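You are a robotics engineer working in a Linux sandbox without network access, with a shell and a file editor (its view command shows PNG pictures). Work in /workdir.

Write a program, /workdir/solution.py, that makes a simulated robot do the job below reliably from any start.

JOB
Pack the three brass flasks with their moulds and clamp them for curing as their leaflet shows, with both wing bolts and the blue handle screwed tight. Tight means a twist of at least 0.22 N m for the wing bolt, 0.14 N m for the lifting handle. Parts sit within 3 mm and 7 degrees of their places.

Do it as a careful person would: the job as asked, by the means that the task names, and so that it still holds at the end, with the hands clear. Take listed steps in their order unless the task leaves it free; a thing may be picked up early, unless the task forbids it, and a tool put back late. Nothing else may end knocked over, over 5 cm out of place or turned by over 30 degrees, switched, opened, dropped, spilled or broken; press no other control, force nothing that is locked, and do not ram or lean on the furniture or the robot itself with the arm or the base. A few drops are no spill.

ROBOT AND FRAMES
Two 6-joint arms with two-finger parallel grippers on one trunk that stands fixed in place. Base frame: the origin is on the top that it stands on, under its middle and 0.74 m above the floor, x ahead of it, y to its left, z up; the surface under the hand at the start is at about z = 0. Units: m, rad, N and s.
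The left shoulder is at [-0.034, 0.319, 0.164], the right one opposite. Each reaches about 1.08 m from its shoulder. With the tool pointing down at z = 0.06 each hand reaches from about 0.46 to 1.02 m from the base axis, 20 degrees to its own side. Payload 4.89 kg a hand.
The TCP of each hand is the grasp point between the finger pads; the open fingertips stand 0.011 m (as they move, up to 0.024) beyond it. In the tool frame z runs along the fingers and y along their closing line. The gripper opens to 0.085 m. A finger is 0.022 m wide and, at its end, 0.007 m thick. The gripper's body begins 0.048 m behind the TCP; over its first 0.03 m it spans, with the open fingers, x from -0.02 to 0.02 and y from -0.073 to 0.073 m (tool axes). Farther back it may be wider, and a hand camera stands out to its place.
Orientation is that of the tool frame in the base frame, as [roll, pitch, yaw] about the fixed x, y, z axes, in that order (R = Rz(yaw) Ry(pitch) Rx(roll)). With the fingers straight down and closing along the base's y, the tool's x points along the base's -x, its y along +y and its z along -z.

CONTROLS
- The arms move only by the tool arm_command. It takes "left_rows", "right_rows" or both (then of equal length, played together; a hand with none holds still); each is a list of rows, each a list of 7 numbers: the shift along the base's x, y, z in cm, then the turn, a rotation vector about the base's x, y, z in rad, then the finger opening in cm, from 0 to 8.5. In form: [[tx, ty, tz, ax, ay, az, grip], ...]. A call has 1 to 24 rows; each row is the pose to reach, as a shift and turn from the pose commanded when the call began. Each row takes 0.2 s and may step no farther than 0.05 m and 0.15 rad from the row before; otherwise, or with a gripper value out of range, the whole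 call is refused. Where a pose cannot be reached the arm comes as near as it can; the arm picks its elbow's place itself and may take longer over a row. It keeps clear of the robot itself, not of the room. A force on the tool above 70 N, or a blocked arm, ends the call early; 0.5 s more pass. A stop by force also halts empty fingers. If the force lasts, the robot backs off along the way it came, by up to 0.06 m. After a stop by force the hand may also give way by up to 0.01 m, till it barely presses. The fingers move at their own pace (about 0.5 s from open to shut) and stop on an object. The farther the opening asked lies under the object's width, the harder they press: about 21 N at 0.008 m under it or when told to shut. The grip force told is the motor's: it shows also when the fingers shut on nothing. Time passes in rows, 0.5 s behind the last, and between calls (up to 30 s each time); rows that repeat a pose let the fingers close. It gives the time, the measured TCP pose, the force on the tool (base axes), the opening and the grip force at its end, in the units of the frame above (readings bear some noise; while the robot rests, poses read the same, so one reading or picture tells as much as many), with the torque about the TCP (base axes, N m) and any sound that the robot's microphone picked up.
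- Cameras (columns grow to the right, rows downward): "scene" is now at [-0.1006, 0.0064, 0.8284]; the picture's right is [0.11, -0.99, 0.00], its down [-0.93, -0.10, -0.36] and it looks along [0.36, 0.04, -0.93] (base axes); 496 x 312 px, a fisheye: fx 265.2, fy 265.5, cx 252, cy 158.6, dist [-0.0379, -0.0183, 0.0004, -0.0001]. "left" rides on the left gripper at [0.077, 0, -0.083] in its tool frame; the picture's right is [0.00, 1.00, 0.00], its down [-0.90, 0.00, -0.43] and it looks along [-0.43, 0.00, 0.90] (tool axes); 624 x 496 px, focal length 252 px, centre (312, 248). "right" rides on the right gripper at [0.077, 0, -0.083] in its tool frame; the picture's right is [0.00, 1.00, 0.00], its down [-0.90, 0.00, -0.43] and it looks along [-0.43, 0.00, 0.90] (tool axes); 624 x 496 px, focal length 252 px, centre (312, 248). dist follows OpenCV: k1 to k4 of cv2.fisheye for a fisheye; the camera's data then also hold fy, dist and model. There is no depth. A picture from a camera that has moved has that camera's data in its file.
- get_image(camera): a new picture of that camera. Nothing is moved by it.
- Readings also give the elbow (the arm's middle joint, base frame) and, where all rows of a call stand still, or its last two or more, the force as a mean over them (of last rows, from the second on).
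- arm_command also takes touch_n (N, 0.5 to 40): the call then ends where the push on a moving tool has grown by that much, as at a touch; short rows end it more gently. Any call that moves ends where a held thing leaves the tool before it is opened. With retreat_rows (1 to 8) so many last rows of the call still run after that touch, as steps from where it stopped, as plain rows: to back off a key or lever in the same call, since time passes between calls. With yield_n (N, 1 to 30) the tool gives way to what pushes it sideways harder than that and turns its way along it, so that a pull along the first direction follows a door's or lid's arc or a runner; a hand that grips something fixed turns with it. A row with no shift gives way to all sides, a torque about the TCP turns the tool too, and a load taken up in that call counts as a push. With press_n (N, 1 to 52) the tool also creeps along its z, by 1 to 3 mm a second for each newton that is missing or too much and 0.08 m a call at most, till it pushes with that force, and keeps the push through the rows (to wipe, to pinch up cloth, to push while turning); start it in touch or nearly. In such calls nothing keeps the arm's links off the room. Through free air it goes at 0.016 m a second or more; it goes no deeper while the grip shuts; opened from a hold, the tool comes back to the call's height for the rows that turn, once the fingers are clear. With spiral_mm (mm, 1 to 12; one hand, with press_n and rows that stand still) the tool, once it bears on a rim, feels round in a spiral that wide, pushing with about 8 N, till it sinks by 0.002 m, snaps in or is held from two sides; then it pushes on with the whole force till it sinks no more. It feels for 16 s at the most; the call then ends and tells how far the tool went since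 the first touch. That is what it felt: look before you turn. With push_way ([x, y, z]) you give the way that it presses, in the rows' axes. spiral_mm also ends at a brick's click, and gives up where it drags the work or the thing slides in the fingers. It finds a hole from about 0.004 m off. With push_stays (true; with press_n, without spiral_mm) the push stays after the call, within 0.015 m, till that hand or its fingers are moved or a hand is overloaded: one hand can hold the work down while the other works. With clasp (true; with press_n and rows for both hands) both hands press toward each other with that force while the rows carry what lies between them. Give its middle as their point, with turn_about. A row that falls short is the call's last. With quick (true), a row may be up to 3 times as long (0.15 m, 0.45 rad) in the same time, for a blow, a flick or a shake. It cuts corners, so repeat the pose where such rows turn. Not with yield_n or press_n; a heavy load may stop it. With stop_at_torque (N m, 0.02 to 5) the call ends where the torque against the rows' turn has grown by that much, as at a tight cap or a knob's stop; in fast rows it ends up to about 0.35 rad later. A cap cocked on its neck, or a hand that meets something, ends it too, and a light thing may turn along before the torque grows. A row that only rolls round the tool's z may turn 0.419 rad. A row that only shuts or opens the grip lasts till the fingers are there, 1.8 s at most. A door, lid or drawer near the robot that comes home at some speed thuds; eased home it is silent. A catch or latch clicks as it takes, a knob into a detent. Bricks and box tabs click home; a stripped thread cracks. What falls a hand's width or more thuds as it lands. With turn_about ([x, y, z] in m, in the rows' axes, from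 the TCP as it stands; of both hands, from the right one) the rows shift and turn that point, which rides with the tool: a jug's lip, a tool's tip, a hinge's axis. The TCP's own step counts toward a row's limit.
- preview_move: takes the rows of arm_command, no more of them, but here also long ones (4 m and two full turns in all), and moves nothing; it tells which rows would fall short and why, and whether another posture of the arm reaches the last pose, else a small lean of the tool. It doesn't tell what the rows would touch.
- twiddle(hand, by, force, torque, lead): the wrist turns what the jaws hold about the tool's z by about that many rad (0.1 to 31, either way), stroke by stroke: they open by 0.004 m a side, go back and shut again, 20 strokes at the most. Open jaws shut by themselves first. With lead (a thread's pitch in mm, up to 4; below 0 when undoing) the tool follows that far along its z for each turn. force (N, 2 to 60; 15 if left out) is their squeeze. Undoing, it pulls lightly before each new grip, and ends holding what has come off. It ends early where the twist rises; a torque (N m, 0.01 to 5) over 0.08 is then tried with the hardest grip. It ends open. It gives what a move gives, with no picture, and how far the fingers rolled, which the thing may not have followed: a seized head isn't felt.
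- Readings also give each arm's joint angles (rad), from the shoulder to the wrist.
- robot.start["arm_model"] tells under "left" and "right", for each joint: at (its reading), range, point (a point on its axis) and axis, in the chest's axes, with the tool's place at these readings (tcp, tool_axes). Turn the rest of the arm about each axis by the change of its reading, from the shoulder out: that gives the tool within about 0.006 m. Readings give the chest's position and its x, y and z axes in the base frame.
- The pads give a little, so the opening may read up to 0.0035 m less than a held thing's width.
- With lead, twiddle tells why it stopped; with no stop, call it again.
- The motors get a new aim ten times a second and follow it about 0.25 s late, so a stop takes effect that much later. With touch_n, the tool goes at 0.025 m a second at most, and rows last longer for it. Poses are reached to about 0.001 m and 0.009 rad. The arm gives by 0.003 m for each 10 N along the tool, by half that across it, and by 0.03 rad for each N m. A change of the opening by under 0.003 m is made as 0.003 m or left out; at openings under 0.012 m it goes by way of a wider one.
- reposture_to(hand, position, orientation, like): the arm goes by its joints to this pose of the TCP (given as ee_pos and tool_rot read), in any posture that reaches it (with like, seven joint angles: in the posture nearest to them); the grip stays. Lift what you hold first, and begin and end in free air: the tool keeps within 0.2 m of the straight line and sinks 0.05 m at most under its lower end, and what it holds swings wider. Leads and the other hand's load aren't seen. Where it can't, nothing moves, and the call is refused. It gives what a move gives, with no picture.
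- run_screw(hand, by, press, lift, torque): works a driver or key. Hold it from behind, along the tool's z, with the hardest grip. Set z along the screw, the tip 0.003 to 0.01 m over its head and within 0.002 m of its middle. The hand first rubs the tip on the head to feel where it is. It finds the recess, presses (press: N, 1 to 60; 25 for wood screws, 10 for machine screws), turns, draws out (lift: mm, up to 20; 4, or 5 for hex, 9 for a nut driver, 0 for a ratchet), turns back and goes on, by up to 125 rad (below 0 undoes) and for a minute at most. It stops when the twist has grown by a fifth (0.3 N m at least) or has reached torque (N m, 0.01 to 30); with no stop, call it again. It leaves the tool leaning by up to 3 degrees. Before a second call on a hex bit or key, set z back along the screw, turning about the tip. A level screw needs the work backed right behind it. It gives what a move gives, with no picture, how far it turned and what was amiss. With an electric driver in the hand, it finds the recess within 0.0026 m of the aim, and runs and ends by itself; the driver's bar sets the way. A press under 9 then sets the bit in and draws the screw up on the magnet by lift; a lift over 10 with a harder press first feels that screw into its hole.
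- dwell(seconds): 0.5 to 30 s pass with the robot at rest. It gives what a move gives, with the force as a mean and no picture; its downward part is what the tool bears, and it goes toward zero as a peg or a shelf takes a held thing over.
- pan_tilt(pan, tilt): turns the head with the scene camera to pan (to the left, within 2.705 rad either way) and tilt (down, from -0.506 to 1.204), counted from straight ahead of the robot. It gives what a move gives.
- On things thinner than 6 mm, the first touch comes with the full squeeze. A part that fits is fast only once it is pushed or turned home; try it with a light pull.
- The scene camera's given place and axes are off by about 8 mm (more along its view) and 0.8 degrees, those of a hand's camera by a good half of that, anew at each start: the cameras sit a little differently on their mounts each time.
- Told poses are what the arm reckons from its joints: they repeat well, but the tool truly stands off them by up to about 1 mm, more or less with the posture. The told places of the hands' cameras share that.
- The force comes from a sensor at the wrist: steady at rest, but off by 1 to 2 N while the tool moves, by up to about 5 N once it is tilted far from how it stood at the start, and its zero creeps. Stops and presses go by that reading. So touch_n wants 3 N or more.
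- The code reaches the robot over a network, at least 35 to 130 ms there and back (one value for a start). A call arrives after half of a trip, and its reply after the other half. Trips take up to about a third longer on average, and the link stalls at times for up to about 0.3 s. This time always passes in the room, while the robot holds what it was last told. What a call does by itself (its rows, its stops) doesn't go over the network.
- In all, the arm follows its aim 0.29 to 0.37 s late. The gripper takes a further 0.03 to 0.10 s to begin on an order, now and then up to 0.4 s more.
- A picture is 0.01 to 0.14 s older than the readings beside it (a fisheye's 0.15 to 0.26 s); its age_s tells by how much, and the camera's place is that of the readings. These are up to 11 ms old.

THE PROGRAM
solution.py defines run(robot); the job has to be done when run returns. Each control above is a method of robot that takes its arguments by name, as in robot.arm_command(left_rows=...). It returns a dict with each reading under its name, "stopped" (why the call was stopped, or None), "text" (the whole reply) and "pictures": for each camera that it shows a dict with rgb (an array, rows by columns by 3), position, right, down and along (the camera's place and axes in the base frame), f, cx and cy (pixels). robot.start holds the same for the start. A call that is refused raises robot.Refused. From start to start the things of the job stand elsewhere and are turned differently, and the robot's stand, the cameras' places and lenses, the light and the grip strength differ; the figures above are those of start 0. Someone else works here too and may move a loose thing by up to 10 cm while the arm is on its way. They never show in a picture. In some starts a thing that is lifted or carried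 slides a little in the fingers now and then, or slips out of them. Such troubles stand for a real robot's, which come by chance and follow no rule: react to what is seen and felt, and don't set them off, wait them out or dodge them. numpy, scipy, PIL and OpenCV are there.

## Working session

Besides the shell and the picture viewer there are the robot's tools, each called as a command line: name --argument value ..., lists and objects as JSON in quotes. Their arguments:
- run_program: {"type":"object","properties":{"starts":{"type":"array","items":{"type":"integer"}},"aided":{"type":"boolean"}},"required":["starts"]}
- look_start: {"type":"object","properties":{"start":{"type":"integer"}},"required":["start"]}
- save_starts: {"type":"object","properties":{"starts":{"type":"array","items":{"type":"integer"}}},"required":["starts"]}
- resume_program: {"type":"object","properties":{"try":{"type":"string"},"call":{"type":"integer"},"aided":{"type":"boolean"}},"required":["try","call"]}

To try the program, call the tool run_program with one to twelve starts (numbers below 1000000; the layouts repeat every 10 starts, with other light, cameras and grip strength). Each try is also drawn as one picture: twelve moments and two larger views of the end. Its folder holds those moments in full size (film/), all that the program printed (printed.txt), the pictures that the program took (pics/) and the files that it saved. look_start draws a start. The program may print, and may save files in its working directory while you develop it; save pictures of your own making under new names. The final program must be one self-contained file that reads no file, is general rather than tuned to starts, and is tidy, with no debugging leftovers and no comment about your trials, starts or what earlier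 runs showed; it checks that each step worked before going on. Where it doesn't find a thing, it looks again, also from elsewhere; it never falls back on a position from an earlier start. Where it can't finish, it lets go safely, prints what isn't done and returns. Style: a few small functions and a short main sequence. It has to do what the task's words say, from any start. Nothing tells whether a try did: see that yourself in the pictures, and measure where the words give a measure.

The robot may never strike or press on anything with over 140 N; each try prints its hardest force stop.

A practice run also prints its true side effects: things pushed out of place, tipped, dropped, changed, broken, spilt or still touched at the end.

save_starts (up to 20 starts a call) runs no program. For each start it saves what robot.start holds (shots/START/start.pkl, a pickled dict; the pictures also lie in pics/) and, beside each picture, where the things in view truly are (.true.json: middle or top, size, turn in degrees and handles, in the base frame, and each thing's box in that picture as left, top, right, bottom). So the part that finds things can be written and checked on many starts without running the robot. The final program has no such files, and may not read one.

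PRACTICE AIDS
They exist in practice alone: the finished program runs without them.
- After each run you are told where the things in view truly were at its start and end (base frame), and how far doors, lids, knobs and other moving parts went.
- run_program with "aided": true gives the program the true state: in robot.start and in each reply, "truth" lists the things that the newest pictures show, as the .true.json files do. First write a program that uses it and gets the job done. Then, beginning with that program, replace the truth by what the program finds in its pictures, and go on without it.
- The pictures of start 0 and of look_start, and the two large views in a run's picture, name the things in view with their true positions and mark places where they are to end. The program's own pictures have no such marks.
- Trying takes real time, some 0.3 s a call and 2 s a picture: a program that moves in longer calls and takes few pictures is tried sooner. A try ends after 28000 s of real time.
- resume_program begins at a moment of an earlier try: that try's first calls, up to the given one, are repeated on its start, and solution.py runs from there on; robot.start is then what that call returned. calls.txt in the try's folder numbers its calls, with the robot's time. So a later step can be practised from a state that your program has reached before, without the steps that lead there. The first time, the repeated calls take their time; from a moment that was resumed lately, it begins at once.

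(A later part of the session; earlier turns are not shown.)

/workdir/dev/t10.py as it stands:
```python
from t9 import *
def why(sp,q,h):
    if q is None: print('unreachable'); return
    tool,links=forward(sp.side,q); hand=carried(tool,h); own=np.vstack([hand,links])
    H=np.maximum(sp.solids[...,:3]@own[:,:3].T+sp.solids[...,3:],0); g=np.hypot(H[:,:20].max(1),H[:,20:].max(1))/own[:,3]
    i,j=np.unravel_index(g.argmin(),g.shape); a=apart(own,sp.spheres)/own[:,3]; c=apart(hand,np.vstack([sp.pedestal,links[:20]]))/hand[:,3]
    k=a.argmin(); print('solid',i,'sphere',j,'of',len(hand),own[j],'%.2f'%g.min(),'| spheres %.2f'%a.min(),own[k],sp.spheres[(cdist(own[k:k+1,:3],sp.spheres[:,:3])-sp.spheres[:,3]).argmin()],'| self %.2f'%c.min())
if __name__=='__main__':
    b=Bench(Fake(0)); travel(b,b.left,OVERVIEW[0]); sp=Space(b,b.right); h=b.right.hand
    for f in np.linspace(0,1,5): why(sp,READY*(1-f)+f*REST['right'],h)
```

```bash
cd /workdir; cut -c1-200 runs/012_start8/log.txt
```

```text
  16   26.0 recognise 6 views, missing []
  26   56.7 calibrate left [ 1.4  3.3 -2.5 -0.8  3.1 -1.8  1.5]
  39   90.6 calibrate right [ 0.2  2.4 -9.7 -3.4  2.9  2.2  0.5]
  39   90.6 == make_room
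  39   90.6 == install lower half base 11
  44  105.8 refit lower half s 0.82 moved [ 0.4 -0.   0.1] err [-0.2  0.3 -0.4] yaw 0.3 tilt 0
  48  112.5 take lower half left cost 1.8 tilt 16 aside 0 w 0.0481 g 30.1
  51  116.4 hover left s 0.69 slid [-0.3 -0.  -1.1 -0.1  0.2  0. ] miss [-0.2  0.8  0.   0.1  0.1 -0.2] err [-0.2  1.7 -0.1] yaw -0.4 tilt 1
  51  116.4 refit base 0.35 s 0.83 moved [0.4 0.7 0. ] err [0.5 0.4 0.2] yaw -0.2 tilt 0
  53  121.2 set_down left 0.0018 True dz 0.2 F [-0.7 -0.5 -2.4] True
  56  123.5 refit lower half s 0.79 moved [-0.2  0.4 -0.3] err [ 0.3  0.8 -0.3] yaw -0.5 tilt 0
  56  123.5 == install yellow mould lower half 7
  59  127.9 refit yellow mould s 0.74 moved [-0.   0.6 -0.3] err [ 0.   1.6 -3.4] yaw 0.2 tilt 0
  63  134.6 take yellow mould left cost 0.1 tilt -0 aside 0 w 0.0384 g 26.0
  66  138.7 hover left s 0.78 slid [ 0.3 -0.  -0.6  0.   1.4 -0. ] miss [-0.2  1.  -0.1  0.  -0.   0.1] err [ 0.1  1.2 -4.8] yaw -0.3 tilt 0
  66  138.7 refit base 0.35 s 0.74 moved [-0.1 -0.1 -0.2] err [0.4 0.2 0.2] yaw -0.4 tilt 0
  66  138.7 refit lower half 0.35 s 0.76 moved [-0.2 -0.1 -0.2] err [ 0.2  0.7 -0.3] yaw -0.7 tilt 0
  68  143.2 set_down left 0.0018 True dz 0.2 F [0.2 0.1 1.4] True
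  71  145.5 refit yellow mould s 0.81 moved [-0.2  0.1  1. ] err [-0.   0.8 -3.4] yaw 1.3 tilt 0
  71  145.5 == install upper half lower half 19
  73  151.2 refit upper half s 0.77 moved [ 0.9  0.8 -0. ] err [ 0.2  0.6 -0.1] yaw -0.4 tilt 0
  77  158.0 take upper half left cost 0.9 tilt -0 aside 0 w 0.0481 g 29.7
  80  161.7 hover left s 0.72 slid [-1.1 -0.1 -0.1 -0.1  1.2  0.2] miss [ 0.1  0.1 -0.2  0.1  0.1  0.1] err [ 0.3 -0.2 -0.3] yaw -0.4 tilt 0
  80  161.7 refit base 0.35 s 0.78 moved [-0.1  0.5  0.3] err [0.3 0.8 0.2] yaw -0.1 tilt 0
  80  161.7 refit lower half 0.35 s 0.63 moved [ 0.2 -0.9  0.5] err [ 0.3 -0.2 -0.3] yaw -0.1 tilt 0
  82  165.8 set_down left 0.0018 True dz -0.1 F [-0.5  0.3 -1.9] True
  85  168.1 refit upper half s 0.67 moved [ 0.1  0.8 -0.2] err [-0.5  0.6 -0. ] yaw -0.3 tilt 0
  85  168.1 == install lid upper half 15
  87  171.9 refit lid s 0.80 moved [ 0.8  1.7 -0.1] err [0.3 1.  0. ] yaw 0.3 tilt 0
  91  179.3 take lid left cost 12.8 tilt 24 aside -35 w 0.0481 g 30.0
  93  182.3 hover left s 0.68 slid [-1.2  0.   0.3  0.2  0.2 -0.1] miss [-0.3  0.9 -0.1  0.   0.2  0. ] err [-0.1  0.5  0.3] yaw -0.3 tilt 0
  93  182.3 refit base 0.35 s 0.71 moved [ 0.  -0.2  0.1] err [0.3 0.6 0.2] yaw 0.0 tilt 0
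  93  182.3 refit upper half 0.35 s 0.64 moved [-0.  -0.2  0.3] err [-0.5  0.4 -0. ] yaw -0.0 tilt 0
  95  186.4 set_down left 0.0018 True dz 0.3 F [-0.4 -0.3 -1.8] True
  98  188.7 refit lid s 0.68 moved [0.1 0.2 0.2] err [ 0.4 -0.3  0.1] yaw 0.2 tilt 0
  98  188.7 == install lower half lid 9.05
 100  191.2 refit lower half s 0.74 moved [-0.   0.4  0.1] err [-0.4  1.1 -0.4] yaw 0.4 tilt 0
 104  197.8 take lower half left cost 0.2 tilt -0 aside 0 w 0.0481 g 29.9
 106  200.2 hover left s 0.58 slid [-0.6 -0.1  0.1  0.1  0.  -0.1] miss [-0.4  0.4 -0.4  0.2  0.1 -0.1] err [-0.1  0.5  0.4] yaw -0.1 tilt 0
 106  200.2 refit base 0.35 s 0.81 moved [0.1 0.4 0.1] err [0.4 1.  0.2] yaw 0.2 tilt 0
 106  200.2 refit lid 0.35 s 0.67 moved [-0.2  0.7  0.5] err [0.2 0.4 0.1] yaw 0.7 tilt 0
 108  204.3 set_down left 0.0018 True dz 0.8 F [ 0.5 -0.2 -1.6] True
 111  206.6 refit lower half s 0.74 moved [-0.  -0.9  0. ] err [ 0.3 -0.7 -0.3] yaw 0.5 tilt 0
 111  206.6 == install blue mould lower half 7
 114  214.2 refit blue mould s 0.70 moved [ 0.1 -0.9  0.3] err [-0.2  0.7 -3.4] yaw -0.6 tilt 0
 118  220.9 take blue mould left cost 0.9 tilt -0 aside 0 w 0.0384 g 26.8
 120  224.2 hover left s 0.77 slid [ 0.7 -0.  -4.3  0.   1.4 -0. ] miss [ 0.1  0.6 -0.3 -0.1  0.  -0.1] err [ 0.3  0.8 -3.9] yaw 0.4 tilt 1
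 120  224.2 refit base 0.35 s 0.80 moved [ 0.3 -1.  -0.4] err [ 0.7 -0.   0.2] yaw -0.2 tilt 0
 120  224.2 refit lower half 0.35 s 0.59 moved [ 0.1  1.5 -0.4] err [ 0.4  0.8 -0.3] yaw 0.0 tilt 0
 122  228.3 set_down left 0.0018 True dz -0.3 F [ 0.2 -0.3  0.8] True
 125  230.6 refit blue mould s 0.61 moved [0.3 0.1 0.2] err [-0.3  0.9 -3.3] yaw 0.2 tilt 0
 125  230.6 == install upper half lower half 19
 127  232.9 refit upper half s 0.75 moved [0.6 1.3 0.3] err [ 0.7  0.6 -0. ] yaw 0.3 tilt 0
 131  239.6 take upper half left cost 0.1 tilt -0 aside 0 w 0.0481 g 30.0
 134  243.1 hover left s 0.77 slid [ 0.3 -0.  -0.4  0.1  1.3 -0.1] miss [-0.5  0.5 -0.1  0.  -0.2 -0.1] err [-0.2  0.7 -0.5] yaw -0.1 tilt 0
 134  243.1 refit base 0.35 s 0.77 moved [-0.4  0.3  0.2] err [0.3 0.3 0.2] yaw -0.1 tilt 0
 134  243.1 refit lower half 0.35 s 0.57 moved [-0.   0.3 -0.4] err [ 0.4  1.1 -0.3] yaw -0.4 tilt 0
 136  247.3 set_down left 0.0018 True dz -0.1 F [-0.1  0.1 -0.5] True
 139  249.6 refit upper half s 0.72 moved [0.5 0.6 0.4] err [0.9 1.6 0. ] yaw 0.0 tilt 0
 139  249.6 == install lid upper half 15
 142  256.6 refit  lid  FAILED the lid is not where it should be
 142  256.6 take  lid  FAILED the lid is not where it should be
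 156  275.9 recognise 6 views, missing []
 158  287.2 refit lid s 0.75 moved [-0.   0.1 -0.3] err [-0.3  0.9  0.1] yaw -0.3 tilt 0
 162  293.9 take lid left cost 1.1 tilt 8 aside 0 w 0.0481 g 30.1
 164  296.4 hover left s 0.77 slid [-1.  -0.   0.2  0.   0.3 -0. ] miss [-0.   0.4 -0.4  0.   0.  -0. ] err [ 0.5  0.6 -0.1] yaw -0.1 tilt 0
 164  296.4 refit base 0.35 s 0.72 moved [-0.1  0.1 -0.1] err [0.2 0.4 0.2] yaw -0.2 tilt 0
 164  296.4 refit upper half 0.35 s 0.62 moved [-0.1 -0.8 -0.2] err [0.8 0.8 0. ] yaw -0.2 tilt 0
 166  300.8 set_down left 0.0018 True dz 0.5 F [-0.3  0.  -1.1] True
 169  303.1 refit lid s 0.81 moved [0.1 0.4 0.1] err [-0.4  0.7  0.1] yaw -0.0 tilt 0
 169  303.1 == install lower half lid 9.05
 172  306.6 refit lower half s 0.73 moved [ 0.6 -0.1  0.1] err [-0.1  0.4 -0.3] yaw 0.3 tilt 0
 176  313.3 take lower half left cost 0.1 tilt -0 aside 0 w 0.0481 g 30.3
 179  317.0 hover left s 0.62 slid [-0.1  0.1  0.3  0.  -0.3 -0.1] miss [-0.4  0.3 -0.3  0.2 -0.   0.1] err [-0.1  0.4  0.7] yaw -0.1 tilt 1
 179  317.0 refit base 0.35 s 0.81 moved [-0.4  0.6 -0.2] err [-0.2  1.   0.2] yaw -0.3 tilt 0
 179  317.0 refit lid 0.35 s 0.70 moved [-0.3  0.1 -0.1] err [-0.6  0.8  0.1] yaw -0.1 tilt 0
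 181  321.0 set_down left 0.0018 True dz 0.9 F [ 0.3 -0.6 -1.3] True
 184  323.3 refit lower half s 0.72 moved [-0.2 -0.1  0.2] err [-0.2  0.3 -0.2] yaw -0.1 tilt 0
 184  323.3 == install pink mould lower half 7
 186  326.3 refit pink mould s 0.85 moved [ 0.8 -0.6 -0.2] err [-0.2  1.1 -3.4] yaw 0.1 tilt 0
 190  333.0 take pink mould left cost 0.2 tilt -0 aside 0 w 0.0384 g 26.2
 193  337.1 hover left s 0.69 slid [-1.  -0.   0.2  0.   0.5 -0. ] miss [-0.3  0.4 -0.6 -0.2 -0.   0. ] err [ 0.5  0.7 -3.8] yaw -0.1 tilt 0
 193  337.1 refit base 0.35 s 0.77 moved [ 0.5 -0.2  0.5] err [0.2 0.8 0.2] yaw 0.1 tilt 0
 193  337.1 refit lower half 0.35 s 0.64 moved [ 0.2 -0.1  0.8] err [ 0.   0.2 -0.2] yaw 0.7 tilt 0
 195  341.2 set_down left 0.0018 True dz 0.7 F [-0.1 -0.2  1.7] True
 198  343.5 refit pink mould s 0.85 moved [-0.7  0.6 -0.2] err [-0.7  0.8 -3.3] yaw -0.5 tilt 0
 198  343.5 == install upper half lower half 19
 201  347.4 refit upper half s 0.75 moved [ 0.  -0.3 -0.3] err [ 0.2  0.6 -0. ] yaw -0.4 tilt 0
 205  354.1 take upper half left cost 0.0 tilt -0 aside 0 w 0.0481 g 29.8
 208  357.9 hover left s 0.76 slid [-0.7 -0.1 -0.2  0.   0.9  0.1] miss [-0.1  0.4  0.2  0.2 -0.1  0. ] err [0.1 0.1 0.1] yaw -0.2 tilt 0
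 208  357.9 refit base 0.35 s 0.84 moved [ 0.1  0.1 -0.3] err [0.3 0.9 0.2] yaw -0.1 tilt 0
 208  357.9 refit lower half 0.35 s 0.63 moved [-0.2 -0.3 -1.4] err [-0.2 -0.  -0.2] yaw -0.7 tilt 0
 210  362.0 set_down left 0.0018 True dz 0.3 F [ 0.  -0.2 -0.7] True
 213  364.3 refit upper half s 0.68 moved [ 0.2  0.1 -0.6] err [-0.   0.1  0.1] yaw -0.2 tilt 0
 213  364.3 == install lid upper half 15
 215  367.4 refit lid s 0.79 moved [ 0.3 -0.1 -0.5] err [0.2 0.5 0.1] yaw 0.2 tilt 0
 219  374.0 take lid left cost 0.7 tilt 8 aside 0 w 0.0481 g 30.1
 221  377.2 hover left s 0.72 slid [-0.4 -0.1  0.4  0.1 -0.  -0.1] miss [-0.6  0.3 -0.5  0.  -0.   0.2] err [-0.4 -0.  -0. ] yaw -0.5 tilt 0
 221  377.2 refit base 0.35 s 0.73 moved [-0.4 -0.5  0.2] err [-0.1  0.4  0.2] yaw 0.1 tilt 0
 221  377.2 refit upper half 0.35 s 0.64 moved [-0.1  0.2  0.6] err [-0.2  0.3  0.1] yaw 0.3 tilt 0
 223  381.4 set_down left 0.0018 True dz 0.0 F [-0.6 -0.1 -1.2] True
 226  383.7 refit lid s 0.76 moved [-0.   0.6 -0.4] err [-0.2  0.4  0.2] yaw -0.7 tilt 0
 226  383.7 == install pressure plate lid 9.05
 229  387.6 refit pressure plate s 0.70 moved [-0.2 -0.   0.1] err [-0.1  1.  -0. ] yaw 0.2 tilt 0
 233  394.2    ! left stopped in row 5 (left hand): the held thing left the tool; the commanded pose is now the measured one  [-0.1, -0.1, 0.1]
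 233  394.2 take  pressure plate  FAILED the pressure plate left the fingers
 248  414.6 recognise 6 views, missing []
 251  423.8 refit pressure plate s 0.58 moved [ 0.3 -0.2  0.1] err [ 0.1  0.8 -0. ] yaw -0.1 tilt 0
 255  430.8 take pressure plate left cost 3.8 tilt 40 aside 0 w 0.0380 g 29.8
 258  434.0 hover left s 0.57 slid [-1.1  0.   0.3 -0.   0.2  0.1] miss [-0.2  0.2  0.4 -0.   0.1 -0.1] err [-0.4  2.1  0.9] yaw -0.3 tilt 0
 258  434.0 refit base 0.35 s 0.94 moved [ 0.3 -0.  -0.1] err [0.2 0.4 0.2] yaw 0.0 tilt 0
 258  434.0 refit lid 0.35 s 0.75 moved [-0.1  0.7  0.5] err [-0.3  1.1  0.2] yaw -0.2 tilt 0
 260  438.0 set_down left 0.0018 True dz 1.1 F [ 0.5 -0.3 -2. ] True
 263  440.3 refit pressure plate s 0.61 moved [ 0.3  0.5 -0.3] err [ 0.2  3.1 -0.8] yaw -0.4 tilt 0
 263  440.3 == install spring pressure plate 14 -60
 265  443.5 refit spring s 0.69 moved [-0.7  0.1  0.4] err [-0.2  1.4 -0.2] yaw -7.9 tilt 0
 269  450.2 take spring left cost 0.2 tilt -0 aside 0 w 0.0207 g 30.5
 271  452.9 hover left s 0.50 slid [ 0.2  0.1  0.9 -0.   3.2  0. ] miss [-0.4  1.2  0.5  0.2 -0.2  0.2] err [0.3 1.5 1.4] yaw -8.1 tilt 0
 271  452.9 refit base 0.35 s 0.64 moved [ 1.3  4.6 -1.9] err [1.5 5.  0.2] yaw -1.9 tilt 0
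 271  452.9 refit pressure plate 0.35 s 0.75 moved [-0.2 -1.3 -0. ] err [ 0.   1.8 -0.8] yaw -0.4 tilt 0
 273  457.0 set_down left 0.008 True dz 1.6 F [-0.5 -0.6  2.1] True
 276  459.2 refit spring s 0.54 moved [ 0.3 -0.3  2.4] err [-0.2  0.6 -1. ] yaw -6.9 tilt 0
 276  459.2 == install spring pressure plate 14 60
 278  462.5 refit spring s 0.66 moved [-0.2  0.3  0.9] err [-0.1  1.2 -0.2] yaw 10.0 tilt 0
 282  469.2 take spring left cost 0.0 tilt -0 aside 0 w 0.0203 g 30.4
 284  472.9 hover left s 0.49 slid [ 1.1  0.3 -0.6  0.  -3.2  0. ] miss [-0.3  0.9  0.1  0.1 -0.1  0.1] err [ 0.6  2.3 -0.6] yaw 10.8 tilt 0
 284  472.9 refit base 0.35 s 0.71 moved [-1.6 -4.1  2.2] err [-0.1  0.9  0.2] yaw 0.3 tilt 0
 284  472.9 refit pressure plate 0.35 s 0.60 moved [-0.1  0.5  0. ] err [-0.1  2.3 -0.8] yaw -0.3 tilt 0
 286  476.7 set_down left 0.008 True dz 5.7 F [-0.3  0.2  1.1] True
 289  479.0 refit spring s 0.51 moved [ 0.1 -0.5  1.5] err [ 0.6  1.8 -1. ] yaw 17.2 tilt 0
 289  479.0 == install handle pressure plate 11.8
 293  489.0 refit handle s 0.84 moved [-0.7  0.1  0.1] 
 297  496.4 take handle left cost 9.5 tilt 8 aside 0 w 0.0340 g 22.8
 300  501.2 hover left s 0.58 slid [ 4.1 -0.4  2.7 -0.1 -3.3 -0. ] miss [ 0.   0.8  0.2 -0.1 -0.2  0.1] 
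 300  501.2 refit base 0.35 s 0.80 moved [ 0.6 -0.2 -0.3] err [0.5 0.7 0.2] yaw 0.0 tilt 0
 300  501.2 refit pressure plate 0.35 s 0.70 moved [-0.2 -0.9 -0.3] err [-0.3  1.4 -0.8] yaw -0.7 tilt 0
 303  506.3 set_down left 0.0018 False dz 6.7 F [-0.3  0.1  2.4] True
 305  507.8 hover left s 0.64 slid [-0.4  0.1 -0.4 -0.1 -0.3  0. ] miss [-0.2  0.4 -0.  -0.1  0.   0. ] 
 305  507.8 refit base 0.35 s 0.83 moved [-0.2  0.  -0. ] err [0.3 0.7 0.2] yaw -0.0 tilt 0
 305  507.8 refit pressure plate 0.35 s 0.70 moved [ 0.1 -0.1  0.2] err [-0.2  1.3 -0.8] yaw -0.5 tilt 0
 308  512.8 set_down left 0.0018 False dz 6.4 F [-0.5  0.1  2.7] True
 310  514.3 hover left s 0.60 slid [ 0.1 -0.2  0.1 -0.1  0.1 -0. ] miss [ 0.4  0.2 -0.1  0.1  0.1 -0.1] 
 310  514.3 refit base 0.35 s 0.87 moved [ 0.1 -0.  -0.1] err [0.4 0.7 0.2] yaw -0.1 tilt 0
 310  514.3 refit pressure plate 0.35 s 0.69 moved [ 0.   0.  -0.1] err [-0.2  1.3 -0.8] yaw -0.6 tilt 0
 313  519.2 set_down left 0.0018 False dz 6.6 F [-0.5 -0.2  3.3] True
 317  527.2 set_down left inf True dz 3.6 F [-0.7 -0.5  2.1] True
 332  547.4 recognise 6 views, missing ['handle']
 340  560.7 recognise 10 views, missing ['handle']
 348  577.5 recognise 14 views, missing ['handle']
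 363  618.7 recognise 18 views, missing ['handle']
 373  642.8 recognise 22 views, missing ['handle']
 375  646.3 end
```

```bash
cd /workdir; cut -c1-170 runs/012_start2/log.txt | grep -v "refit base" | head -120
```

```text
  18   27.1 recognise 6 views, missing []
  28   57.6 calibrate left [-2.3  1.7 -5.  -1.5 -0.4  0.   0.9]
  41   91.8 calibrate right [ 2.8 -0.3 -5.6 -6.4  8.1 -5.5  0.1]
  41   91.8 == make_room
  41   91.8 == install lower half base 11
  44  103.5 refit lower half s 0.84 moved [ 1.7 -1.1 -0.6] err [ 0.7 -0.1 -0.4] yaw -0.2 tilt 0
  48  110.4 take lower half left cost 4.3 tilt 8 aside 0 w 0.0480 g 40.5
  51  114.0 hover left s 0.69 slid [ 0.1 -0.4 -0.4 -0.1 -0.   0. ] miss [ 0.6  0.3 -0.1 -0.2  0.1 -0.2] err [ 1.2  0.4 -0.4] yaw 0.6 tilt 0
  53  118.6 set_down left 0.0018 True dz 0.4 F [-0.1  0.4 -2.2] True
  56  120.7 refit lower half s 0.80 moved [0.5 0.7 0. ] err [ 0.8  0.9 -0.3] yaw 0.3 tilt 0
  56  120.7 == install yellow mould lower half 7
  58  123.9 refit yellow mould s 0.81 moved [ 0.3 -0.3 -0. ] err [ 1.6  0.1 -3.4] yaw 0.4 tilt 0
  62  130.8 take yellow mould left cost 0.1 tilt -0 aside 0 w 0.0384 g 40.1
  64  134.0 hover left s 0.82 slid [-0.6 -0.3 -0.7  0.   1.4  0.1] miss [ 0.2  0.4  0.1 -0.1 -0.2 -0.2] err [ 0.8  0.8 -4.6] yaw 0.1 tilt 0
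  64  134.0 refit lower half 0.35 s 0.70 moved [0.1 0.2 0.2] err [ 0.9  1.1 -0.3] yaw 0.5 tilt 0
  66  138.3 set_down left 0.0018 True dz -0.4 F [-0.3 -0.2  1. ] True
  69  140.5 refit yellow mould s 0.91 moved [ 0.5 -0.6  0.2] err [ 0.4 -0.5 -3.4] yaw 0.7 tilt 0
  69  140.5 == install upper half lower half 19
  71  142.6 refit upper half s 0.84 moved [ 0.2  0.9 -0.5] err [ 0.9  0.1 -0. ] yaw -0.3 tilt 0
  75  149.5 take upper half left cost 0.2 tilt -0 aside 0 w 0.0480 g 40.0
  78  152.9 hover left s 0.76 slid [-0.  -0.1 -0.3 -0.   0.9 -0.1] miss [ 0.4  0.4 -0.   0.1 -0.1 -0. ] err [ 1.1  0.5 -0.3] yaw 0.4 tilt 0
  78  152.9 refit lower half 0.35 s 0.68 moved [-0.  -0.3  0.1] err [ 0.9  0.8 -0.3] yaw 0.6 tilt 0
  80  156.8 set_down left 0.0018 True dz -0.0 F [-0.5 -0.6 -1.1] True
  83  158.9 refit upper half s 0.73 moved [ 0.1 -0.5 -0.2] err [ 0.9  0.2 -0. ] yaw 0.4 tilt 0
  83  158.9 == install lid upper half 15
  85  161.7 refit lid s 0.85 moved [-0.2 -1.1 -0.4] err [ 0.6 -0.   0. ] yaw 0.5 tilt 0
  89  168.6 take lid left cost 1.7 tilt -8 aside 0 w 0.0480 g 41.1
  91  171.3 hover left s 0.83 slid [ 0.4 -0.1  0.7 -0.1 -0.2 -0.1] miss [ 0.5  0.4 -0.1  0.  -0.1  0.1] err [0.8 0.2 0.7] yaw 0.4 tilt 0
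  91  171.3 refit upper half 0.35 s 0.65 moved [ 1.5  0.2 -1.8] err [ 2.4  0.4 -0. ] yaw -1.4 tilt 0
  93  175.2 set_down left 0.0018 True dz 0.7 F [-0.4 -0.6 -1.9] True
  96  177.3 refit lid s 0.82 moved [ 0.4  0.3 -0.3] err [1.3 0.4 0.1] yaw 0.1 tilt 0
  96  177.3 == install lower half lid 9.05
  98  179.8 refit lower half s 0.82 moved [ 1.9 -1.4 -1.1] err [ 1.2 -0.  -0.4] yaw 0.2 tilt 0
 102  186.8 take lower half left cost 0.2 tilt -0 aside 0 w 0.0480 g 39.8
 104  189.3 hover left s 0.67 slid [ 0.2 -0.1  0.2  0.1 -0.3  0. ] miss [ 0.2  0.2 -0.1 -0.1 -0.2  0.1] err [ 0.8  0.2 -0.1] yaw -0.2 tilt 1
 104  189.3 refit lid 0.35 s 0.67 moved [-0.2  0.4  1. ] err [1.1 0.8 0.1] yaw 1.0 tilt 0
 106  193.2 set_down left 0.0018 True dz 1.3 F [-0.2  0.  -2.1] True
 109  195.3 refit lower half s 0.76 moved [0.8 0.3 0.1] err [ 0.4  0.7 -0.3] yaw 0.2 tilt 0
 109  195.3 == install blue mould lower half 7
 111  198.7 refit blue mould s 0.88 moved [ 0.  -0.3  0.5] err [ 1.2  0.4 -3.4] yaw 0.3 tilt 0
 115  205.6 take blue mould left cost 0.4 tilt -0 aside 0 w 0.0384 g 40.0
 117  208.8 hover left s 0.81 slid [-0.6 -0.  -0.3  0.   0.8  0. ] miss [ 0.3 -0.1  0.1 -0.  -0.3 -0.1] err [ 1.   0.9 -4.5] yaw 0.1 tilt 1
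 117  208.8 refit lower half 0.35 s 0.69 moved [-0.1  0.2 -0. ] err [ 0.3  0.9 -0.3] yaw 0.2 tilt 0
 119  212.7 set_down left 0.0018 True dz -0.0 F [-1.1  0.3  1. ] True
 122  214.8 refit blue mould s 0.81 moved [ 0.3 -0.7 -0.2] err [ 0.6  0.2 -3.3] yaw -0.0 tilt 0
 122  214.8 == install upper half lower half 19
 124  217.6 refit upper half s 0.82 moved [ 0.4 -1.8 -0.4] err [ 0.2 -0.1 -0.1] yaw -0.2 tilt 0
 128  224.6 take upper half left cost 0.2 tilt -0 aside 0 w 0.0480 g 40.4
 130  227.3 hover left s 0.72 slid [-0.6  0.  -0.3  0.   0.8 -0.1] miss [-0.5 -0.2 -0.1  0.2 -0.1 -0.1] err [ 0.9  0.2 -0.3] yaw -0.1 tilt 0
 130  227.3 refit lower half 0.35 s 0.70 moved [-0.5 -0.   0.8] err [-0.2  0.9 -0.3] yaw 1.0 tilt 0
 132  231.2 set_down left 0.0018 True dz 0.1 F [ 0.  -0.1 -2. ] True
 135  233.2 refit upper half s 0.75 moved [ 0.5 -0.4  0.1] err [ 0.3 -0.5  0. ] yaw 0.1 tilt 0
 135  233.2 == install lid upper half 15
 137  236.5 refit lid s 0.85 moved [-1.1  2.3 -1.8] err [1.1 0.4 0.1] yaw 0.2 tilt 0
 140  242.2 take  lid  FAILED the lid is not between the fingers
 154  263.6 recognise 6 views, missing []
 156  275.8 refit lid s 0.82 moved [-0.  -0.1 -0.4] err [ 0.5 -0.8  0.1] yaw -0.2 tilt 0
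 160  282.8 take lid left cost 0.6 tilt -0 aside 0 w 0.0480 g 40.2
 163  286.5 hover left s 0.75 slid [-0.4 -0.  -0.  -0.   0.3 -0. ] miss [ 0.5  0.6  0.1 -0.   0.1 -0.1] err [ 1.1 -0.5  0.3] yaw 0.5 tilt 0
 163  286.5 refit upper half 0.35 s 0.61 moved [ 0.4 -0.8  0.1] err [ 0.7 -1.2  0. ] yaw 0.1 tilt 0
 165  290.4 set_down left 0.0018 True dz -0.1 F [ 0.3 -0.1 -2.2] True
 168  292.7 refit lid s 0.85 moved [0.6 0.2 0.1] err [0.8 0.2 0.1] yaw -0.1 tilt 0
 168  292.7 == install lower half lid 9.05
 171  296.0 refit lower half s 0.80 moved [ 0.2 -0.1 -0.1] err [ 0.8 -0.6 -0.4] yaw 0.1 tilt 0
 175  303.0 take lower half left cost 0.0 tilt -0 aside 0 w 0.0480 g 40.2
 178  306.4 hover left s 0.67 slid [-1.4  0.1 -0.5  0.   0.  -0.2] miss [ 0.2  0.2 -0.6  0.   0.2 -0.2] err [-0.  -0.9 -0.4] yaw 0.2 tilt 0
 178  306.4 refit lid 0.35 s 0.65 moved [ 0.1 -0.7 -0.1] err [ 0.9 -0.5  0.1] yaw -0.2 tilt 0
 180  310.2 set_down left 0.0018 True dz 0.5 F [-0.7 -0.1 -2.3] True
 183  312.4 refit lower half s 0.72 moved [ 0.7 -0.2  0. ] err [ 0.2 -0.4 -0.2] yaw -0.3 tilt 0
 183  312.4 == install pink mould lower half 7
 186  316.1 refit pink mould s 0.86 moved [ 0.6 -0.5  0.8] err [ 1.  -0.5 -3.4] yaw -0.4 tilt 0
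 190  323.3 take pink mould left cost 0.1 tilt -0 aside 0 w 0.0384 g 40.5
 193  327.0 hover left s 0.76 slid [-1.  -0.1 -0.4 -0.   1.  -0. ] miss [ 0.4 -0.  -0.1  0.   0.1  0.1] err [ 0.3 -0.3 -4. ] yaw -0.2 tilt 0
 193  327.0 refit lower half 0.35 s 0.65 moved [ 0.2 -0.7  0.6] err [ 0.4 -1.1 -0.2] yaw 0.2 tilt 0
 195  330.9 set_down left 0.0018 True dz 0.3 F [-0.3  0.5  0.8] True
 198  333.0 refit pink mould s 0.91 moved [ 0.5  0.3 -0. ] err [ 0.9  0.2 -3.3] yaw 0.2 tilt 0
 198  333.0 == install upper half lower half 19
 200  335.5 refit upper half s 0.85 moved [-0.1  0.8 -0.4] err [ 0.3  0.4 -0. ] yaw -0.2 tilt 0
 204  342.5 take upper half left cost 0.1 tilt -0 aside 0 w 0.0480 g 40.5
 206  344.9 hover left s 0.80 slid [-1.1 -0.1  0.1  0.   1.2 -0.1] miss [ 0.4  0.3  0.2  0.2 -0.1  0.2] err [ 0.7 -0.6 -0.7] yaw -0.6 tilt 0
 206  344.9 refit lower half 0.35 s 0.67 moved [ 0.4 -0.1  0.4] err [ 0.8 -1.1 -0.2] yaw 0.6 tilt 0
 208  348.8 set_down left 0.0018 True dz 0.2 F [-0.1  0.1 -1.6] True
 211  350.9 refit upper half s 0.77 moved [0.5 0.1 0.3] err [ 0.3 -0.   0.1] yaw -0.0 tilt 0
 211  350.9 == install lid upper half 15
 213  354.2 refit lid s 0.80 moved [-0.2  0.2 -0.3] err [ 0.7 -0.4  0.1] yaw -0.3 tilt 0
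 217  361.1 take lid left cost 0.1 tilt -0 aside 0 w 0.0480 g 40.3
 219  364.3 hover left s 0.79 slid [-0.7 -0.1  0.3  0.   0.2 -0.1] miss [ 0.2  0.3 -0.1  0.1 -0.2 -0. ] err [ 0.9 -0.8  0.3] yaw 0.1 tilt 1
 219  364.3 refit upper half 0.35 s 0.60 moved [ 0.  -0.5  0.1] err [ 0.3 -0.5  0.1] yaw 0.1 tilt 0
 221  368.2 set_down left 0.0018 True dz 0.2 F [ 0.   0.  -2.3] True
 224  370.3 refit lid s 0.81 moved [-0.1  0.3 -0.4] err [ 0.7 -0.8  0.2] yaw -0.1 tilt 0
 224  370.3 == install pressure plate lid 9.05
 227  373.8 refit pressure plate s 0.76 moved [0.1 0.1 0. ] err [1. 0. 0.] yaw -0.4 tilt 0
 231  380.8 take pressure plate left cost 0.2 tilt -0 aside 0 w 0.0380 g 40.7
 234  384.3 hover left s 0.65 slid [-0.8 -0.1  0.5  0.1  0.1 -0.2] miss [ 0.1  0.9  0.3 -0.2  0.1 -0. ] err [1.1 0.8 1. ] yaw -0.5 tilt 0
 234  384.3 refit  lid  0.35 FAILED the lid is not where it should be
 238  392.0 set_down left inf True dz 0.9 F [-0.9  0.3 -1.5] True
 240  394.2 Traceback (most recent call last):
  File "solution.py", line 1136, in persist
    return step(bench, *arguments)
  File "solution.py", line 990, in install
    refit(view, part, [*bench.things, held], 0.35)
    ~~~~~^^^^^^^^^^^^^^^^^^^^^^^^^^^^^^^^^^^^^^^^^
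  File "solution.py", line 1206, in g
    try: r = f(*a, **k)
             ~^^^^^^^^^
  File "solution.py", line 895, in refit
    raise Failed(f"the {thing.kind.name} is not where it should be")
<run_path>.Failed: the lid is not where it should be

During handling of the above exception, another exception occurred:

Traceback (most recent call last):
  File "solution.py", line 1242, in run
    try: _run(_Robot(robot))
         ~~~~^^^^^^^^^^^^^^^
  File "solution.py", line 1169, in run
    pack_and_clamp(bench)
    ~~~~~~~~~~~~~~^^^^^^^
  File "solution.py", line 1155, in pack_and_clamp
    plate = persist(bench, install, PLATE, top, 9.05)
```

```bash
cd /workdir; cut -c1-220 runs/012_start0/log.txt | tail -n +22 | head -24; echo; cut -c1-220 runs/012_start6/log.txt | head -50
```

```text
  79  167.2 take upper half left cost 0.4 tilt -0 aside 0 w 0.0480 g 20.7
  83  179.9 hover left s 0.73 slid [-0.5 -0.1 -0.2  0.   0.7 -0.2] miss [-0.7 -0.  -0.2 -0.   0.1 -0.1] err [-0.3  0.  -0.5] yaw 0.1 tilt 0
  83  179.9 refit base 0.35 s 0.79 moved [ 0.2 -0.  -0.2] err [ 0.2 -0.1  0.2] yaw -0.3 tilt 0
  83  179.9 refit lower half 0.35 s 0.72 moved [-0.2  0.2  0.4] err [-0.6 -0.  -0.3] yaw 0.8 tilt 0
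  85  184.0 set_down left 0.0018 True dz -0.3 F [ 0.  -0.7 -1.9] True
  88  186.4 refit upper half s 0.77 moved [-0.5 -0.7  0.1] err [-0.2 -0.8 -0. ] yaw -0.1 tilt 0
  88  186.4 == install lid upper half 15
  90  189.9 refit lid s 0.81 moved [-0.6  2.   0.9] err [-0.6 -0.6  0.1] yaw -0.0 tilt 0
  92  193.1 take  lid  FAILED the left arm fell short
 107  216.4 recognise 6 views, missing []
 109  229.7 refit lid s 0.85 moved [0.1 0.1 0.1] err [-0.3 -1.1  0.1] yaw 0.0 tilt 0
 111  232.9 take  lid  FAILED the left arm fell short
 125  254.3 recognise 6 views, missing []
 127  267.0 refit lid s 0.85 moved [ 0.4 -0.1 -0.1] err [-0.  -1.3  0.1] yaw 0.0 tilt 0
 129  270.2 take  lid  FAILED the left arm fell short
 143  291.0 recognise 6 views, missing []
 145  304.0 refit lid s 0.84 moved [ 0.4  0.  -0.1] err [-0.  -1.2  0.1] yaw 0.1 tilt 0
 147  307.2 take  lid  FAILED the left arm fell short
 161  328.2 recognise 6 views, missing []
 163  340.9 refit lid s 0.80 moved [ 0.4  0.2 -0.1] err [ 0.  -1.3  0.1] yaw 0.0 tilt 0
 165  344.1 take  lid  FAILED the left arm fell short
 167  346.2 end

  16   25.9 recognise 6 views, missing []
  27   66.3 calibrate left [-0.5  2.2 -5.6 -0.8 -5.3  3.5  1.5]
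  40  104.3 calibrate right [ 1.4  2.5  3.7 -2.5  1.8 -6.2  1. ]
  40  104.3 == make_room
  40  104.3 == install lower half base 11
  44  118.6 refit lower half s 0.77 moved [ 0.8 -0.6 -1.1] err [-0.3 -0.9 -0.4] yaw 0.4 tilt 0
  48  125.6 take lower half left cost 0.5 tilt -0 aside 0 w 0.0480 g 41.4
  51  129.2 hover left s 0.70 slid [-1.3  0.1 -0.5  0.1  0.4  0.1] miss [-0.6 -0.9 -0.2 -0.2  0.1 -0.2] err [-0.9 -0.3 -0.8] yaw -0.3 tilt 0
  51  129.2 refit base 0.35 s 0.78 moved [-1.4 -0.7 -0.8] err [-0.4 -1.3  0.2] yaw 0.1 tilt 0
  53  133.9 set_down left 0.0018 True dz 0.2 F [ 0.2 -0.2 -2.2] True
  56  136.0 refit lower half s 0.78 moved [-0.2 -0.7  0.1] err [-0.6  0.1 -0.3] yaw 0.3 tilt 0
  56  136.0 == install yellow mould lower half 7
  59  140.4 refit yellow mould s 0.76 moved [-0.2 -0.3  0.2] err [-0.6 -0.9 -3.4] yaw 0.6 tilt 0
  63  147.4 take yellow mould left cost 0.3 tilt -0 aside 0 w 0.0384 g 41.4
  65  150.4 hover left s 0.79 slid [-2.6  0.1 -1.9  0.   1.4  0. ] miss [-0.4 -0.4 -0.2 -0.1  0.2 -0.3] err [-0.4  1.  -5.2] yaw -0.1 tilt 0
  65  150.4 refit base 0.35 s 0.75 moved [ 0.  -0.1  0.1] err [-0.4 -1.3  0.2] yaw 0.2 tilt 0
  65  150.4 refit lower half 0.35 s 0.72 moved [ 0.  -0.   0.2] err [-0.6  0.1 -0.3] yaw 0.5 tilt 0
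  68  155.6 set_down left 0.0018 False dz 6.7 F [-0.3 -0.2 -0.5] True
  70  157.0 hover left s 0.80 slid [-0.1 -0.   0.   0.   0.6  0. ] miss [-0.2 -1.2  0.1 -0.1  0.1 -0. ] err [-0.7  0.7 -5.7] yaw 0.5 tilt 1
  70  157.0 refit base 0.35 s 0.85 moved [-0.1 -0.1 -0.1] err [-0.5 -1.4  0.2] yaw 0.1 tilt 0
  70  157.0 refit lower half 0.35 s 0.71 moved [-0.  -0.1 -0.4] err [-0.6 -0.1 -0.3] yaw 0.1 tilt 0
  73  162.1 set_down left 0.0018 False dz 6.0 F [-0.3  1.3 -0.9] True
  75  163.6 hover left s 0.81 slid [ 0.1 -0.   0.1  0.  -0.   0. ] miss [-0.2 -0.7  0.6 -0.  -0.  -0. ] err [-0.7  0.1 -5.2] yaw 0.0 tilt 2
  75  163.6 refit base 0.35 s 0.76 moved [-0.1  0.1 -0. ] err [-0.6 -1.2  0.2] yaw 0.1 tilt 0
  75  163.6 refit lower half 0.35 s 0.71 moved [-0.2  0.3  0.3] err [-0.8  0.2 -0.3] yaw 0.4 tilt 0
  78  168.8 set_down left 0.0018 False dz 5.7 F [-0.1  0.5 -0.5] True
  82  176.6 set_down left inf True dz -0.9 F [0.  0.2 1.4] True
  97  199.4 recognise 6 views, missing []
  99  212.8 refit yellow mould s 0.71 moved [ 0.3 -0.2 -0.5] err [-0.1 -1.3 -3.4] yaw -0.1 tilt 0
 103  219.8 take yellow mould left cost 0.4 tilt -0 aside 0 w 0.0384 g 40.9
 106  223.2 hover left s 0.78 slid [ 0.1  0.3 -1.4  0.   1.2  0. ] miss [-0.4 -0.6 -0.5  0.   0.1  0.1] err [-0.6 -2.  -4. ] yaw -0.4 tilt 0
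 106  223.2 refit base 0.35 s 0.77 moved [0.2 0.6 0.2] err [-0.4 -0.7  0.2] yaw 0.3 tilt 0
 106  223.2 refit lower half 0.35 s 0.67 moved [ 0.3 -1.2 -0.2] err [-0.5 -1.  -0.3] yaw 0.2 tilt 0
 108  227.6 set_down left 0.0018 True dz -0.3 F [0.2 0.  0.8] True
 111  229.7 refit yellow mould s 0.82 moved [ 0.4 -0.1  0.2] err [-0.1 -1.1 -3.4] yaw 0.4 tilt 0
 111  229.7 == install upper half lower half 19
 118  251.3 refit upper half s 0.78 moved [1.1 1.1 1. ] err [ 0.4 -0.6 -0. ] yaw 0.5 tilt 0
 119  252.7 take  upper half  FAILED the right arm fell short
 136  280.3 recognise 6 views, missing []
 142  306.1 refit upper half s 0.77 moved [1.5 1.1 0.5] err [ 0.6 -0.5 -0. ] yaw 0.4 tilt 0
 143  307.6 take  upper half  FAILED the right arm fell short
 160  335.3 recognise 6 views, missing []
 166  361.3 refit upper half s 0.77 moved [1.2 1.1 0.9] err [ 0.5 -0.5 -0. ] yaw 0.5 tilt 0
 167  362.7 take  upper half  FAILED the right arm fell short
 184  390.0 recognise 6 views, missing []
 190  415.9 refit upper half s 0.78 moved [1.3 1.5 0.5] err [ 0.4 -0.3 -0. ] yaw 0.4 tilt 0
 191  417.4 take  upper half  FAILED the right arm fell short
 207  443.4 recognise 6 views, missing []
 213  469.7 refit upper half s 0.77 moved [1.1 1.1 0.8] err [ 0.5 -0.5 -0. ] yaw 0.5 tilt 0
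 214  471.3 take  upper half  FAILED the right arm fell short
```

```bash
cd /workdir; ls runs/012_start0 | head -30; sed -n 88,96p runs/012_start0/calls.txt | cut -c1-600; echo; sed -n 117,122p runs/012_start6/calls.txt | cut -c1-600; echo; sed -n 136,143p runs/012_start2/calls.txt | cut -c1-500; tail -25 runs/012_start2/log.txt | cut -c1-150
```

```text
calls.txt
film
film.png
log.txt
looks.pkl
pics
printed.txt
solution.py
state0041.pkl
state0058.pkl
state0072.pkl
state0088.pkl
88 186.5 s get_image
89 189.9 s arm_command
90 189.9 s get_image
91 192.1 s arm_command
92 193.1 s arm_command
93 194.0 s arm_command
94 195.2 s arm_command
95 201.1 s arm_command
96 202.7 s arm_command

117 251.3 s arm_command
118 251.3 s get_image
119 252.7 s arm_command
120 253.6 s arm_command
121 254.5 s arm_command
122 260.2 s arm_command

136 236.5 s arm_command
137 236.6 s get_image
138 238.7 s arm_command
139 241.0 s arm_command
140 242.2 s arm_command
141 243.1 s arm_command
142 244.1 s arm_command
143 250.7 s arm_command
             ~^^^^^^^^^
  File "solution.py", line 1141, in persist
    search(bench, views_from(bench, bench.left, OVERVIEW))
    ~~~~~~^^^^^^^^^^^^^^^^^^^^^^^^^^^^^^^^^^^^^^^^^^^^^^^^
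  File "solution.py", line 788, in search
    recognise(bench, views)
    ~~~~~~~~~^^^^^^^^^^^^^^
  File "solution.py", line 1206, in g
    try: r = f(*a, **k)
             ~^^^^^^^^^
  File "solution.py", line 776, in recognise
    bench.things += identify(views, [kind for kind in missing(bench) if kind is not BOLT], bench.packed)
                    ~~~~~~~~^^^^^^^^^^^^^^^^^^^^^^^^^^^^^^^^^^^^^^^^^^^^^^^^^^^^^^^^^^^^^^^^^^^^^^^^^^^^
  File "solution.py", line 463, in identify
    for thing, tint in proposals(views, kind, IN_RACK.get(kind, np.eye(4)), 7 if kind.colour[1] > 0.7 else 4):
                       ~~~~~~~~~^^^^^^^^^^^^^^^^^^^^^^^^^^^^^^^^^^^^^^^^^^^^^^^^^^^^^^^^^^^^^^^^^^^^^^^^^^^^^
  File "solution.py", line 432, in proposals
    colours, steps = mosaic(views, height)
                     ~~~~~~^^^^^^^^^^^^^^^
  File "solution.py", line 412, in mosaic
    blend = (total / weights[..., None]).astype("f4")
                     ~~~~~~~^^^^^^^^^^^
TypeError: 'float' object is not subscriptable

 240  394.2 end
```

```bash
cd /workdir; cat dev/lib.py; cat dev/t9.py | head -80; cat dev/t11.py; cat dev/t12.py; cat dev/par.sh
```

```text
import sys,pickle,json,time,os
sys.path.insert(0,'/workdir')
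from dev.tools import gain,grid
for _f in os.environ.get('PARTS','p1_geometry p2_shapes p3_vision').split(): exec(compile(open(f'/workdir/dev/{_f}.py').read(),_f,'exec'))
np.set_printoptions(precision=4,suppress=True,linewidth=200)
def things_of(r): return r['truth']['things'] if isinstance(r['truth'],dict) else r['truth']
def true_things(s):
    seen={}
    for c in ['scene','right','left']:
        for t in json.load(open(f'/workdir/shots/{s}/pics/000_{c}.true.json'))['things']: seen[(t['name'],tuple(t['centre']))]=t
    for _,r in pickle.load(open(f'/workdir/runs/006_start{s}/log.pkl','rb')):
        for t in things_of(r): seen[(t['name'],tuple(t['centre']))]=t
    return list(seen.values())
def load_views(s,mount,tags=('survey',)):
    return [View(r['pictures']['left'],mount,.085) for t,r in pickle.load(open(f'/workdir/runs/006_start{s}/log.pkl','rb')) if t in tags]
def draw(view,things,scene=(),k=2):
    im=np.clip(np.exp(np.dstack([view.colours[...,0]-view.colours[...,1]/2.4+view.colours[...,2]/3.6,view.colours[...,0]-view.colours[...,2]/1.8,view.colours[...,0]+view.colours[...,1]/2.4+view.colours[...,2]/3.6]))*135-12,0,255).astype('u1')
    im=cv2.resize(im,None,fx=k,fy=k,interpolation=cv2.INTER_CUBIC)
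    for t in things:
        ix=visible_edges(view,t,scene)
        if len(ix):
            for u in view.pixels(apply(t.pose,t.kind.points[ix])): 
                x,y=int(round((u[0]+.5)*k-.5)),int(round((u[1]+.5)*k-.5)); im[y:y+2,x:x+2]=(255,0,255)
    return im
import os; os.environ['PARTS']='p1_geometry p2_shapes p3_vision p4_motion p5_survey p6_job'
from lib import *
class Fake:
    def __init__(s,start):
        s.start=dict(pickle.load(open(f'../shots/{start}/start.pkl','rb'))); s.start.pop('pictures',None); s.r=dict(s.start); s.t=0; s.cmd={}
        for side in('left','right'):
            P=shift(*s.r[side+'_ee_pos']); P[:3,:3]=Rotation.from_euler('xyz',s.r[side+'_tool_rot']).as_matrix(); s.cmd[side]=P
    def arm_command(s,**kw):
        for side in('left','right'):
            if side+'_rows' in kw:
                rows=np.array(kw[side+'_rows']); assert len(rows)<=24; P=[s.cmd[side]]+[moved(s.cmd[side],r[:6]/[100,100,100,1,1,1]) for r in rows]
                for a,b in zip(P,P[1:]): d=offset(a,b); assert norm(d[:3])<.05 and (norm(d[3:])<.15 or norm(d[3:5])<1e-3),d
                P=s.cmd[side]=P[-1]; q=inverse(side,P); assert q is not None
                s.r.update({side+'_ee_pos':P[:3,3],side+'_tool_rot':Rotation.from_matrix(P[:3,:3]).as_euler('xyz'),side+'_joint angles':np.insert(q,2,0),side+'_grip_width':rows[-1,6]/100+(.008 if s.hold else 0),'stopped':None}); s.t+=.2*len(rows)+.6
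        return dict(s.r)
    hold=False
    def get_image(s,camera): return {'pictures':{camera:s.pics.pop(0) if s.pics else s.blank}}
if __name__=='__main__':
  W={}
  for s in map(int,sys.argv[1:]):
    L=pickle.load(open(f'../runs/006_start{s}/log.pkl','rb')); R=Fake(s); R.pics=[r['pictures']['left'] for t,r in L if t in('survey','calib')]; R.blank=R.pics[-1]; b=Bench(R); t0=time.time()
    cal=calibrate
    def calibrate(bench,arm,views=()):
        if arm.side=='left': cal(bench,arm,views); print(' left t %.0f'%R.t,end='')
        else: rest(bench,bench.left); print(' right views',len(views_from(bench,arm,vantages(bench.packed[0].place),9)),end='')
    survey(b); calibrate=cal
    T=true_things(s); KEY={'base':'base','lower half':'lower','upper half':'upper','lid':'lid','pressure plate':'plate'}
    err=[min(norm(np.array(t['centre'][:2])-th.place[:2]) for t in T if KEY[th.kind.name] in t['name'])*1000 for th in b.things if th.kind.name in KEY]
    print('\n',s,len(b.things),'mount',(b.left.mount*1000).round(1),'err %.1f/%.1f'%(np.mean(err),max(err)),'wall,board,others',[round(float(np.abs(r[:20,3]).min()),3) for r in b.room[1:]],b.room[2][3].round(3),'t %.0f cpu %.0f'%(R.t,time.time()-t0))
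    pickle.dump(([(t.kind.name,t.pose) for t in b.things],b.room),open(f'../tmp/world{s}.pkl','wb'))
from t10 import *
import lib
KINDS={k.name:k for k in [*KIT,BOLT,RACK]}
def load(s,R):
    b=Bench(R); T,b.room=pickle.load(open(f'../tmp/world{s}.pkl','rb')); b.things=[Thing(KINDS[n],p) for n,p in T]; b.packed=b.loose(BASE); return b
class V: pass
def look(arm): v=V(); v.tool=arm.aim; return v
def stub():
    Arm.look=look; Arm.holds=lambda a,k:True; lib.fit=lambda *a,**k:None; lib.support=lambda *a,**k:1
    def sv(b): room=b.room; b.room=Bench(b.left.robot).room; travel(b,b.left,OVERVIEW[0]); swing(b,b.right,READY); rest(b,b.right); b.room=room; rest(b,b.left); out.append('rv%d'%len(views_from(b,b.right,vantages(b.packed[0].place),9)))
    lib.survey=sv; lib.persist=lambda b,f,*a:f(b,*a)
    n=[0]
    def st(arm,kind,angle,torque,idle):
        arm.roll(angle); n[0]+=1; return n[0]%2==0
    lib.stroke=st
    tk=lib.take
    def take(b,t,p):
        sp=Space(b,p.arm,REST[b.other(p.arm).side]); tl=np.arcsin(-p.grip[0,2]); d=(p.grip-grip_on(t.kind,tl))[:3,3]*1000; pin=sp.pinch_at(approach(t.pose@p.spin@p.grip,p.aside),hand_spheres(p.opening))
        out.append(t.kind.name[:3]+('R' if p.arm.side=='right' else '')+('%+.0f'%(tl/DEG) if abs(tl)>.01 else '')+('x%.0f'%d[0] if abs(d[0])>1 else '')+('s' if p.aside else '')+('^' if d[2]>1 else '')+('n' if p.opening<t.kind.width+.008 else '')+('(%.0f)'%pin if pin>2.5 else ''))
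        return tk(b,t,p)
    lib.take=take; tg=lib.tighten
    def tighten(b,a,t,q): out.append('turn:%s%.0f'%(a.side[0],half_turn_start(Space(b,a),t)[0])); return tg(b,a,t,q)
    lib.tighten=tighten; sh=lib.steadying_hold
    def hold(b,h,s): a,p=sh(b,h,s); out.append(a.side[0]+'hold y%.2f lean%.0f tilt%.0f cam%s (%.0f)'%(p[1,3]-h.place[1],np.arctan2(-p[1,2],-p[0,2])/DEG,np.arccos(-p[2,2])/DEG,'low' if p[2,0]<0 else 'up',Space(b,a,REST[b.other(a).side]).pinch_at(approach(p),hand_spheres(.029)))); return a,p
    lib.steadying_hold=hold
out=[]
if __name__=='__main__':
  stub()
  for s in map(int,sys.argv[1:]):
    R=Fake(s); b=load(s,R); out.clear(); t0=time.time()
    try: pack_and_clamp(b); res='ok'
    except Failed as e: res='FAIL '+str(e)
    print(s,res,'t %.0f cpu %.0f'%(R.t,time.time()-t0),' '.join(out),flush=True)
from t11 import *
def worst(b,sp,pose,h):
    q=inverse(sp.side,pose)
    if q is None: return 'x'
    tool,links=forward(sp.side,q); hand=carried(tool,h); own=np.vstack([hand,links])
    H=np.maximum(sp.solids[...,:3]@own[:,:3].T+sp.solids[...,3:],0); g=np.hypot(H[:,:20].max(1),H[:,20:].max(1))/own[:,3]
    names=['table','wall','board','others'][:len(b.room)]+[t.kind.name[:3] for t in b.things for _ in t.kind.solids]
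    i,j=np.unravel_index(g.argmin(),g.shape); a=apart(own,sp.spheres)/own[:,3]; c=apart(hand,np.vstack([sp.pedestal,links[:20]]))/hand[:,3]
    v,n,j=min((g.min(),names[i],j),(a.min(),'robot',a.argmin()),(c.min(),'self',c.argmin()))
    part='link%d'%(j-len(hand)) if j>=len(hand) else 'body' if j<10 else 'cam' if j<16 else 'fin%d'%((j-16)%46)
    return '%s/%s %.2f'%(n,part,v)
def explain(b,t):
    print('  ',t.kind.name,t.place.round(3),'%.0f'%(heading(t.pose)/DEG))
    for arm in b.arms:
        sp=Space(b,arm,REST[b.other(arm).side])
        for k in (0,6): print('    ',arm.side[0],k,' | '.join('%+.0f %s'%(tl/DEG,worst(b,sp,t.pose@SPINS[k]@grip_on(t.kind,tl),hand_spheres(t.kind.width+PLAY))) for tl in sorted(TILTS) if inverse(arm.side,t.pose@SPINS[k]@grip_on(t.kind,tl)) is not None))
if __name__=='__main__':
  stub(); tk=lib.take
  def take(b,t,g):
    try: return tk(b,t,g)
    except Failed: explain(b,t); raise
  lib.take=take
  for s in map(int,sys.argv[1:]):
    R=Fake(s); b=load(s,R); print(s)
    try: pack_and_clamp(b)
    except Failed as e: print('  ',e)
export OMP_NUM_THREADS=1 OPENBLAS_NUM_THREADS=1; cd /workdir/dev; (timeout 560 python3 $1 ${2:-0 1 2 3 4} > ../tmp/o1.txt 2>&1 & timeout 560 python3 $1 ${3:-5 6 7 8 9} > ../tmp/o2.txt 2>&1; wait); cat ../tmp/o1.txt ../tmp/o2.txt
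```

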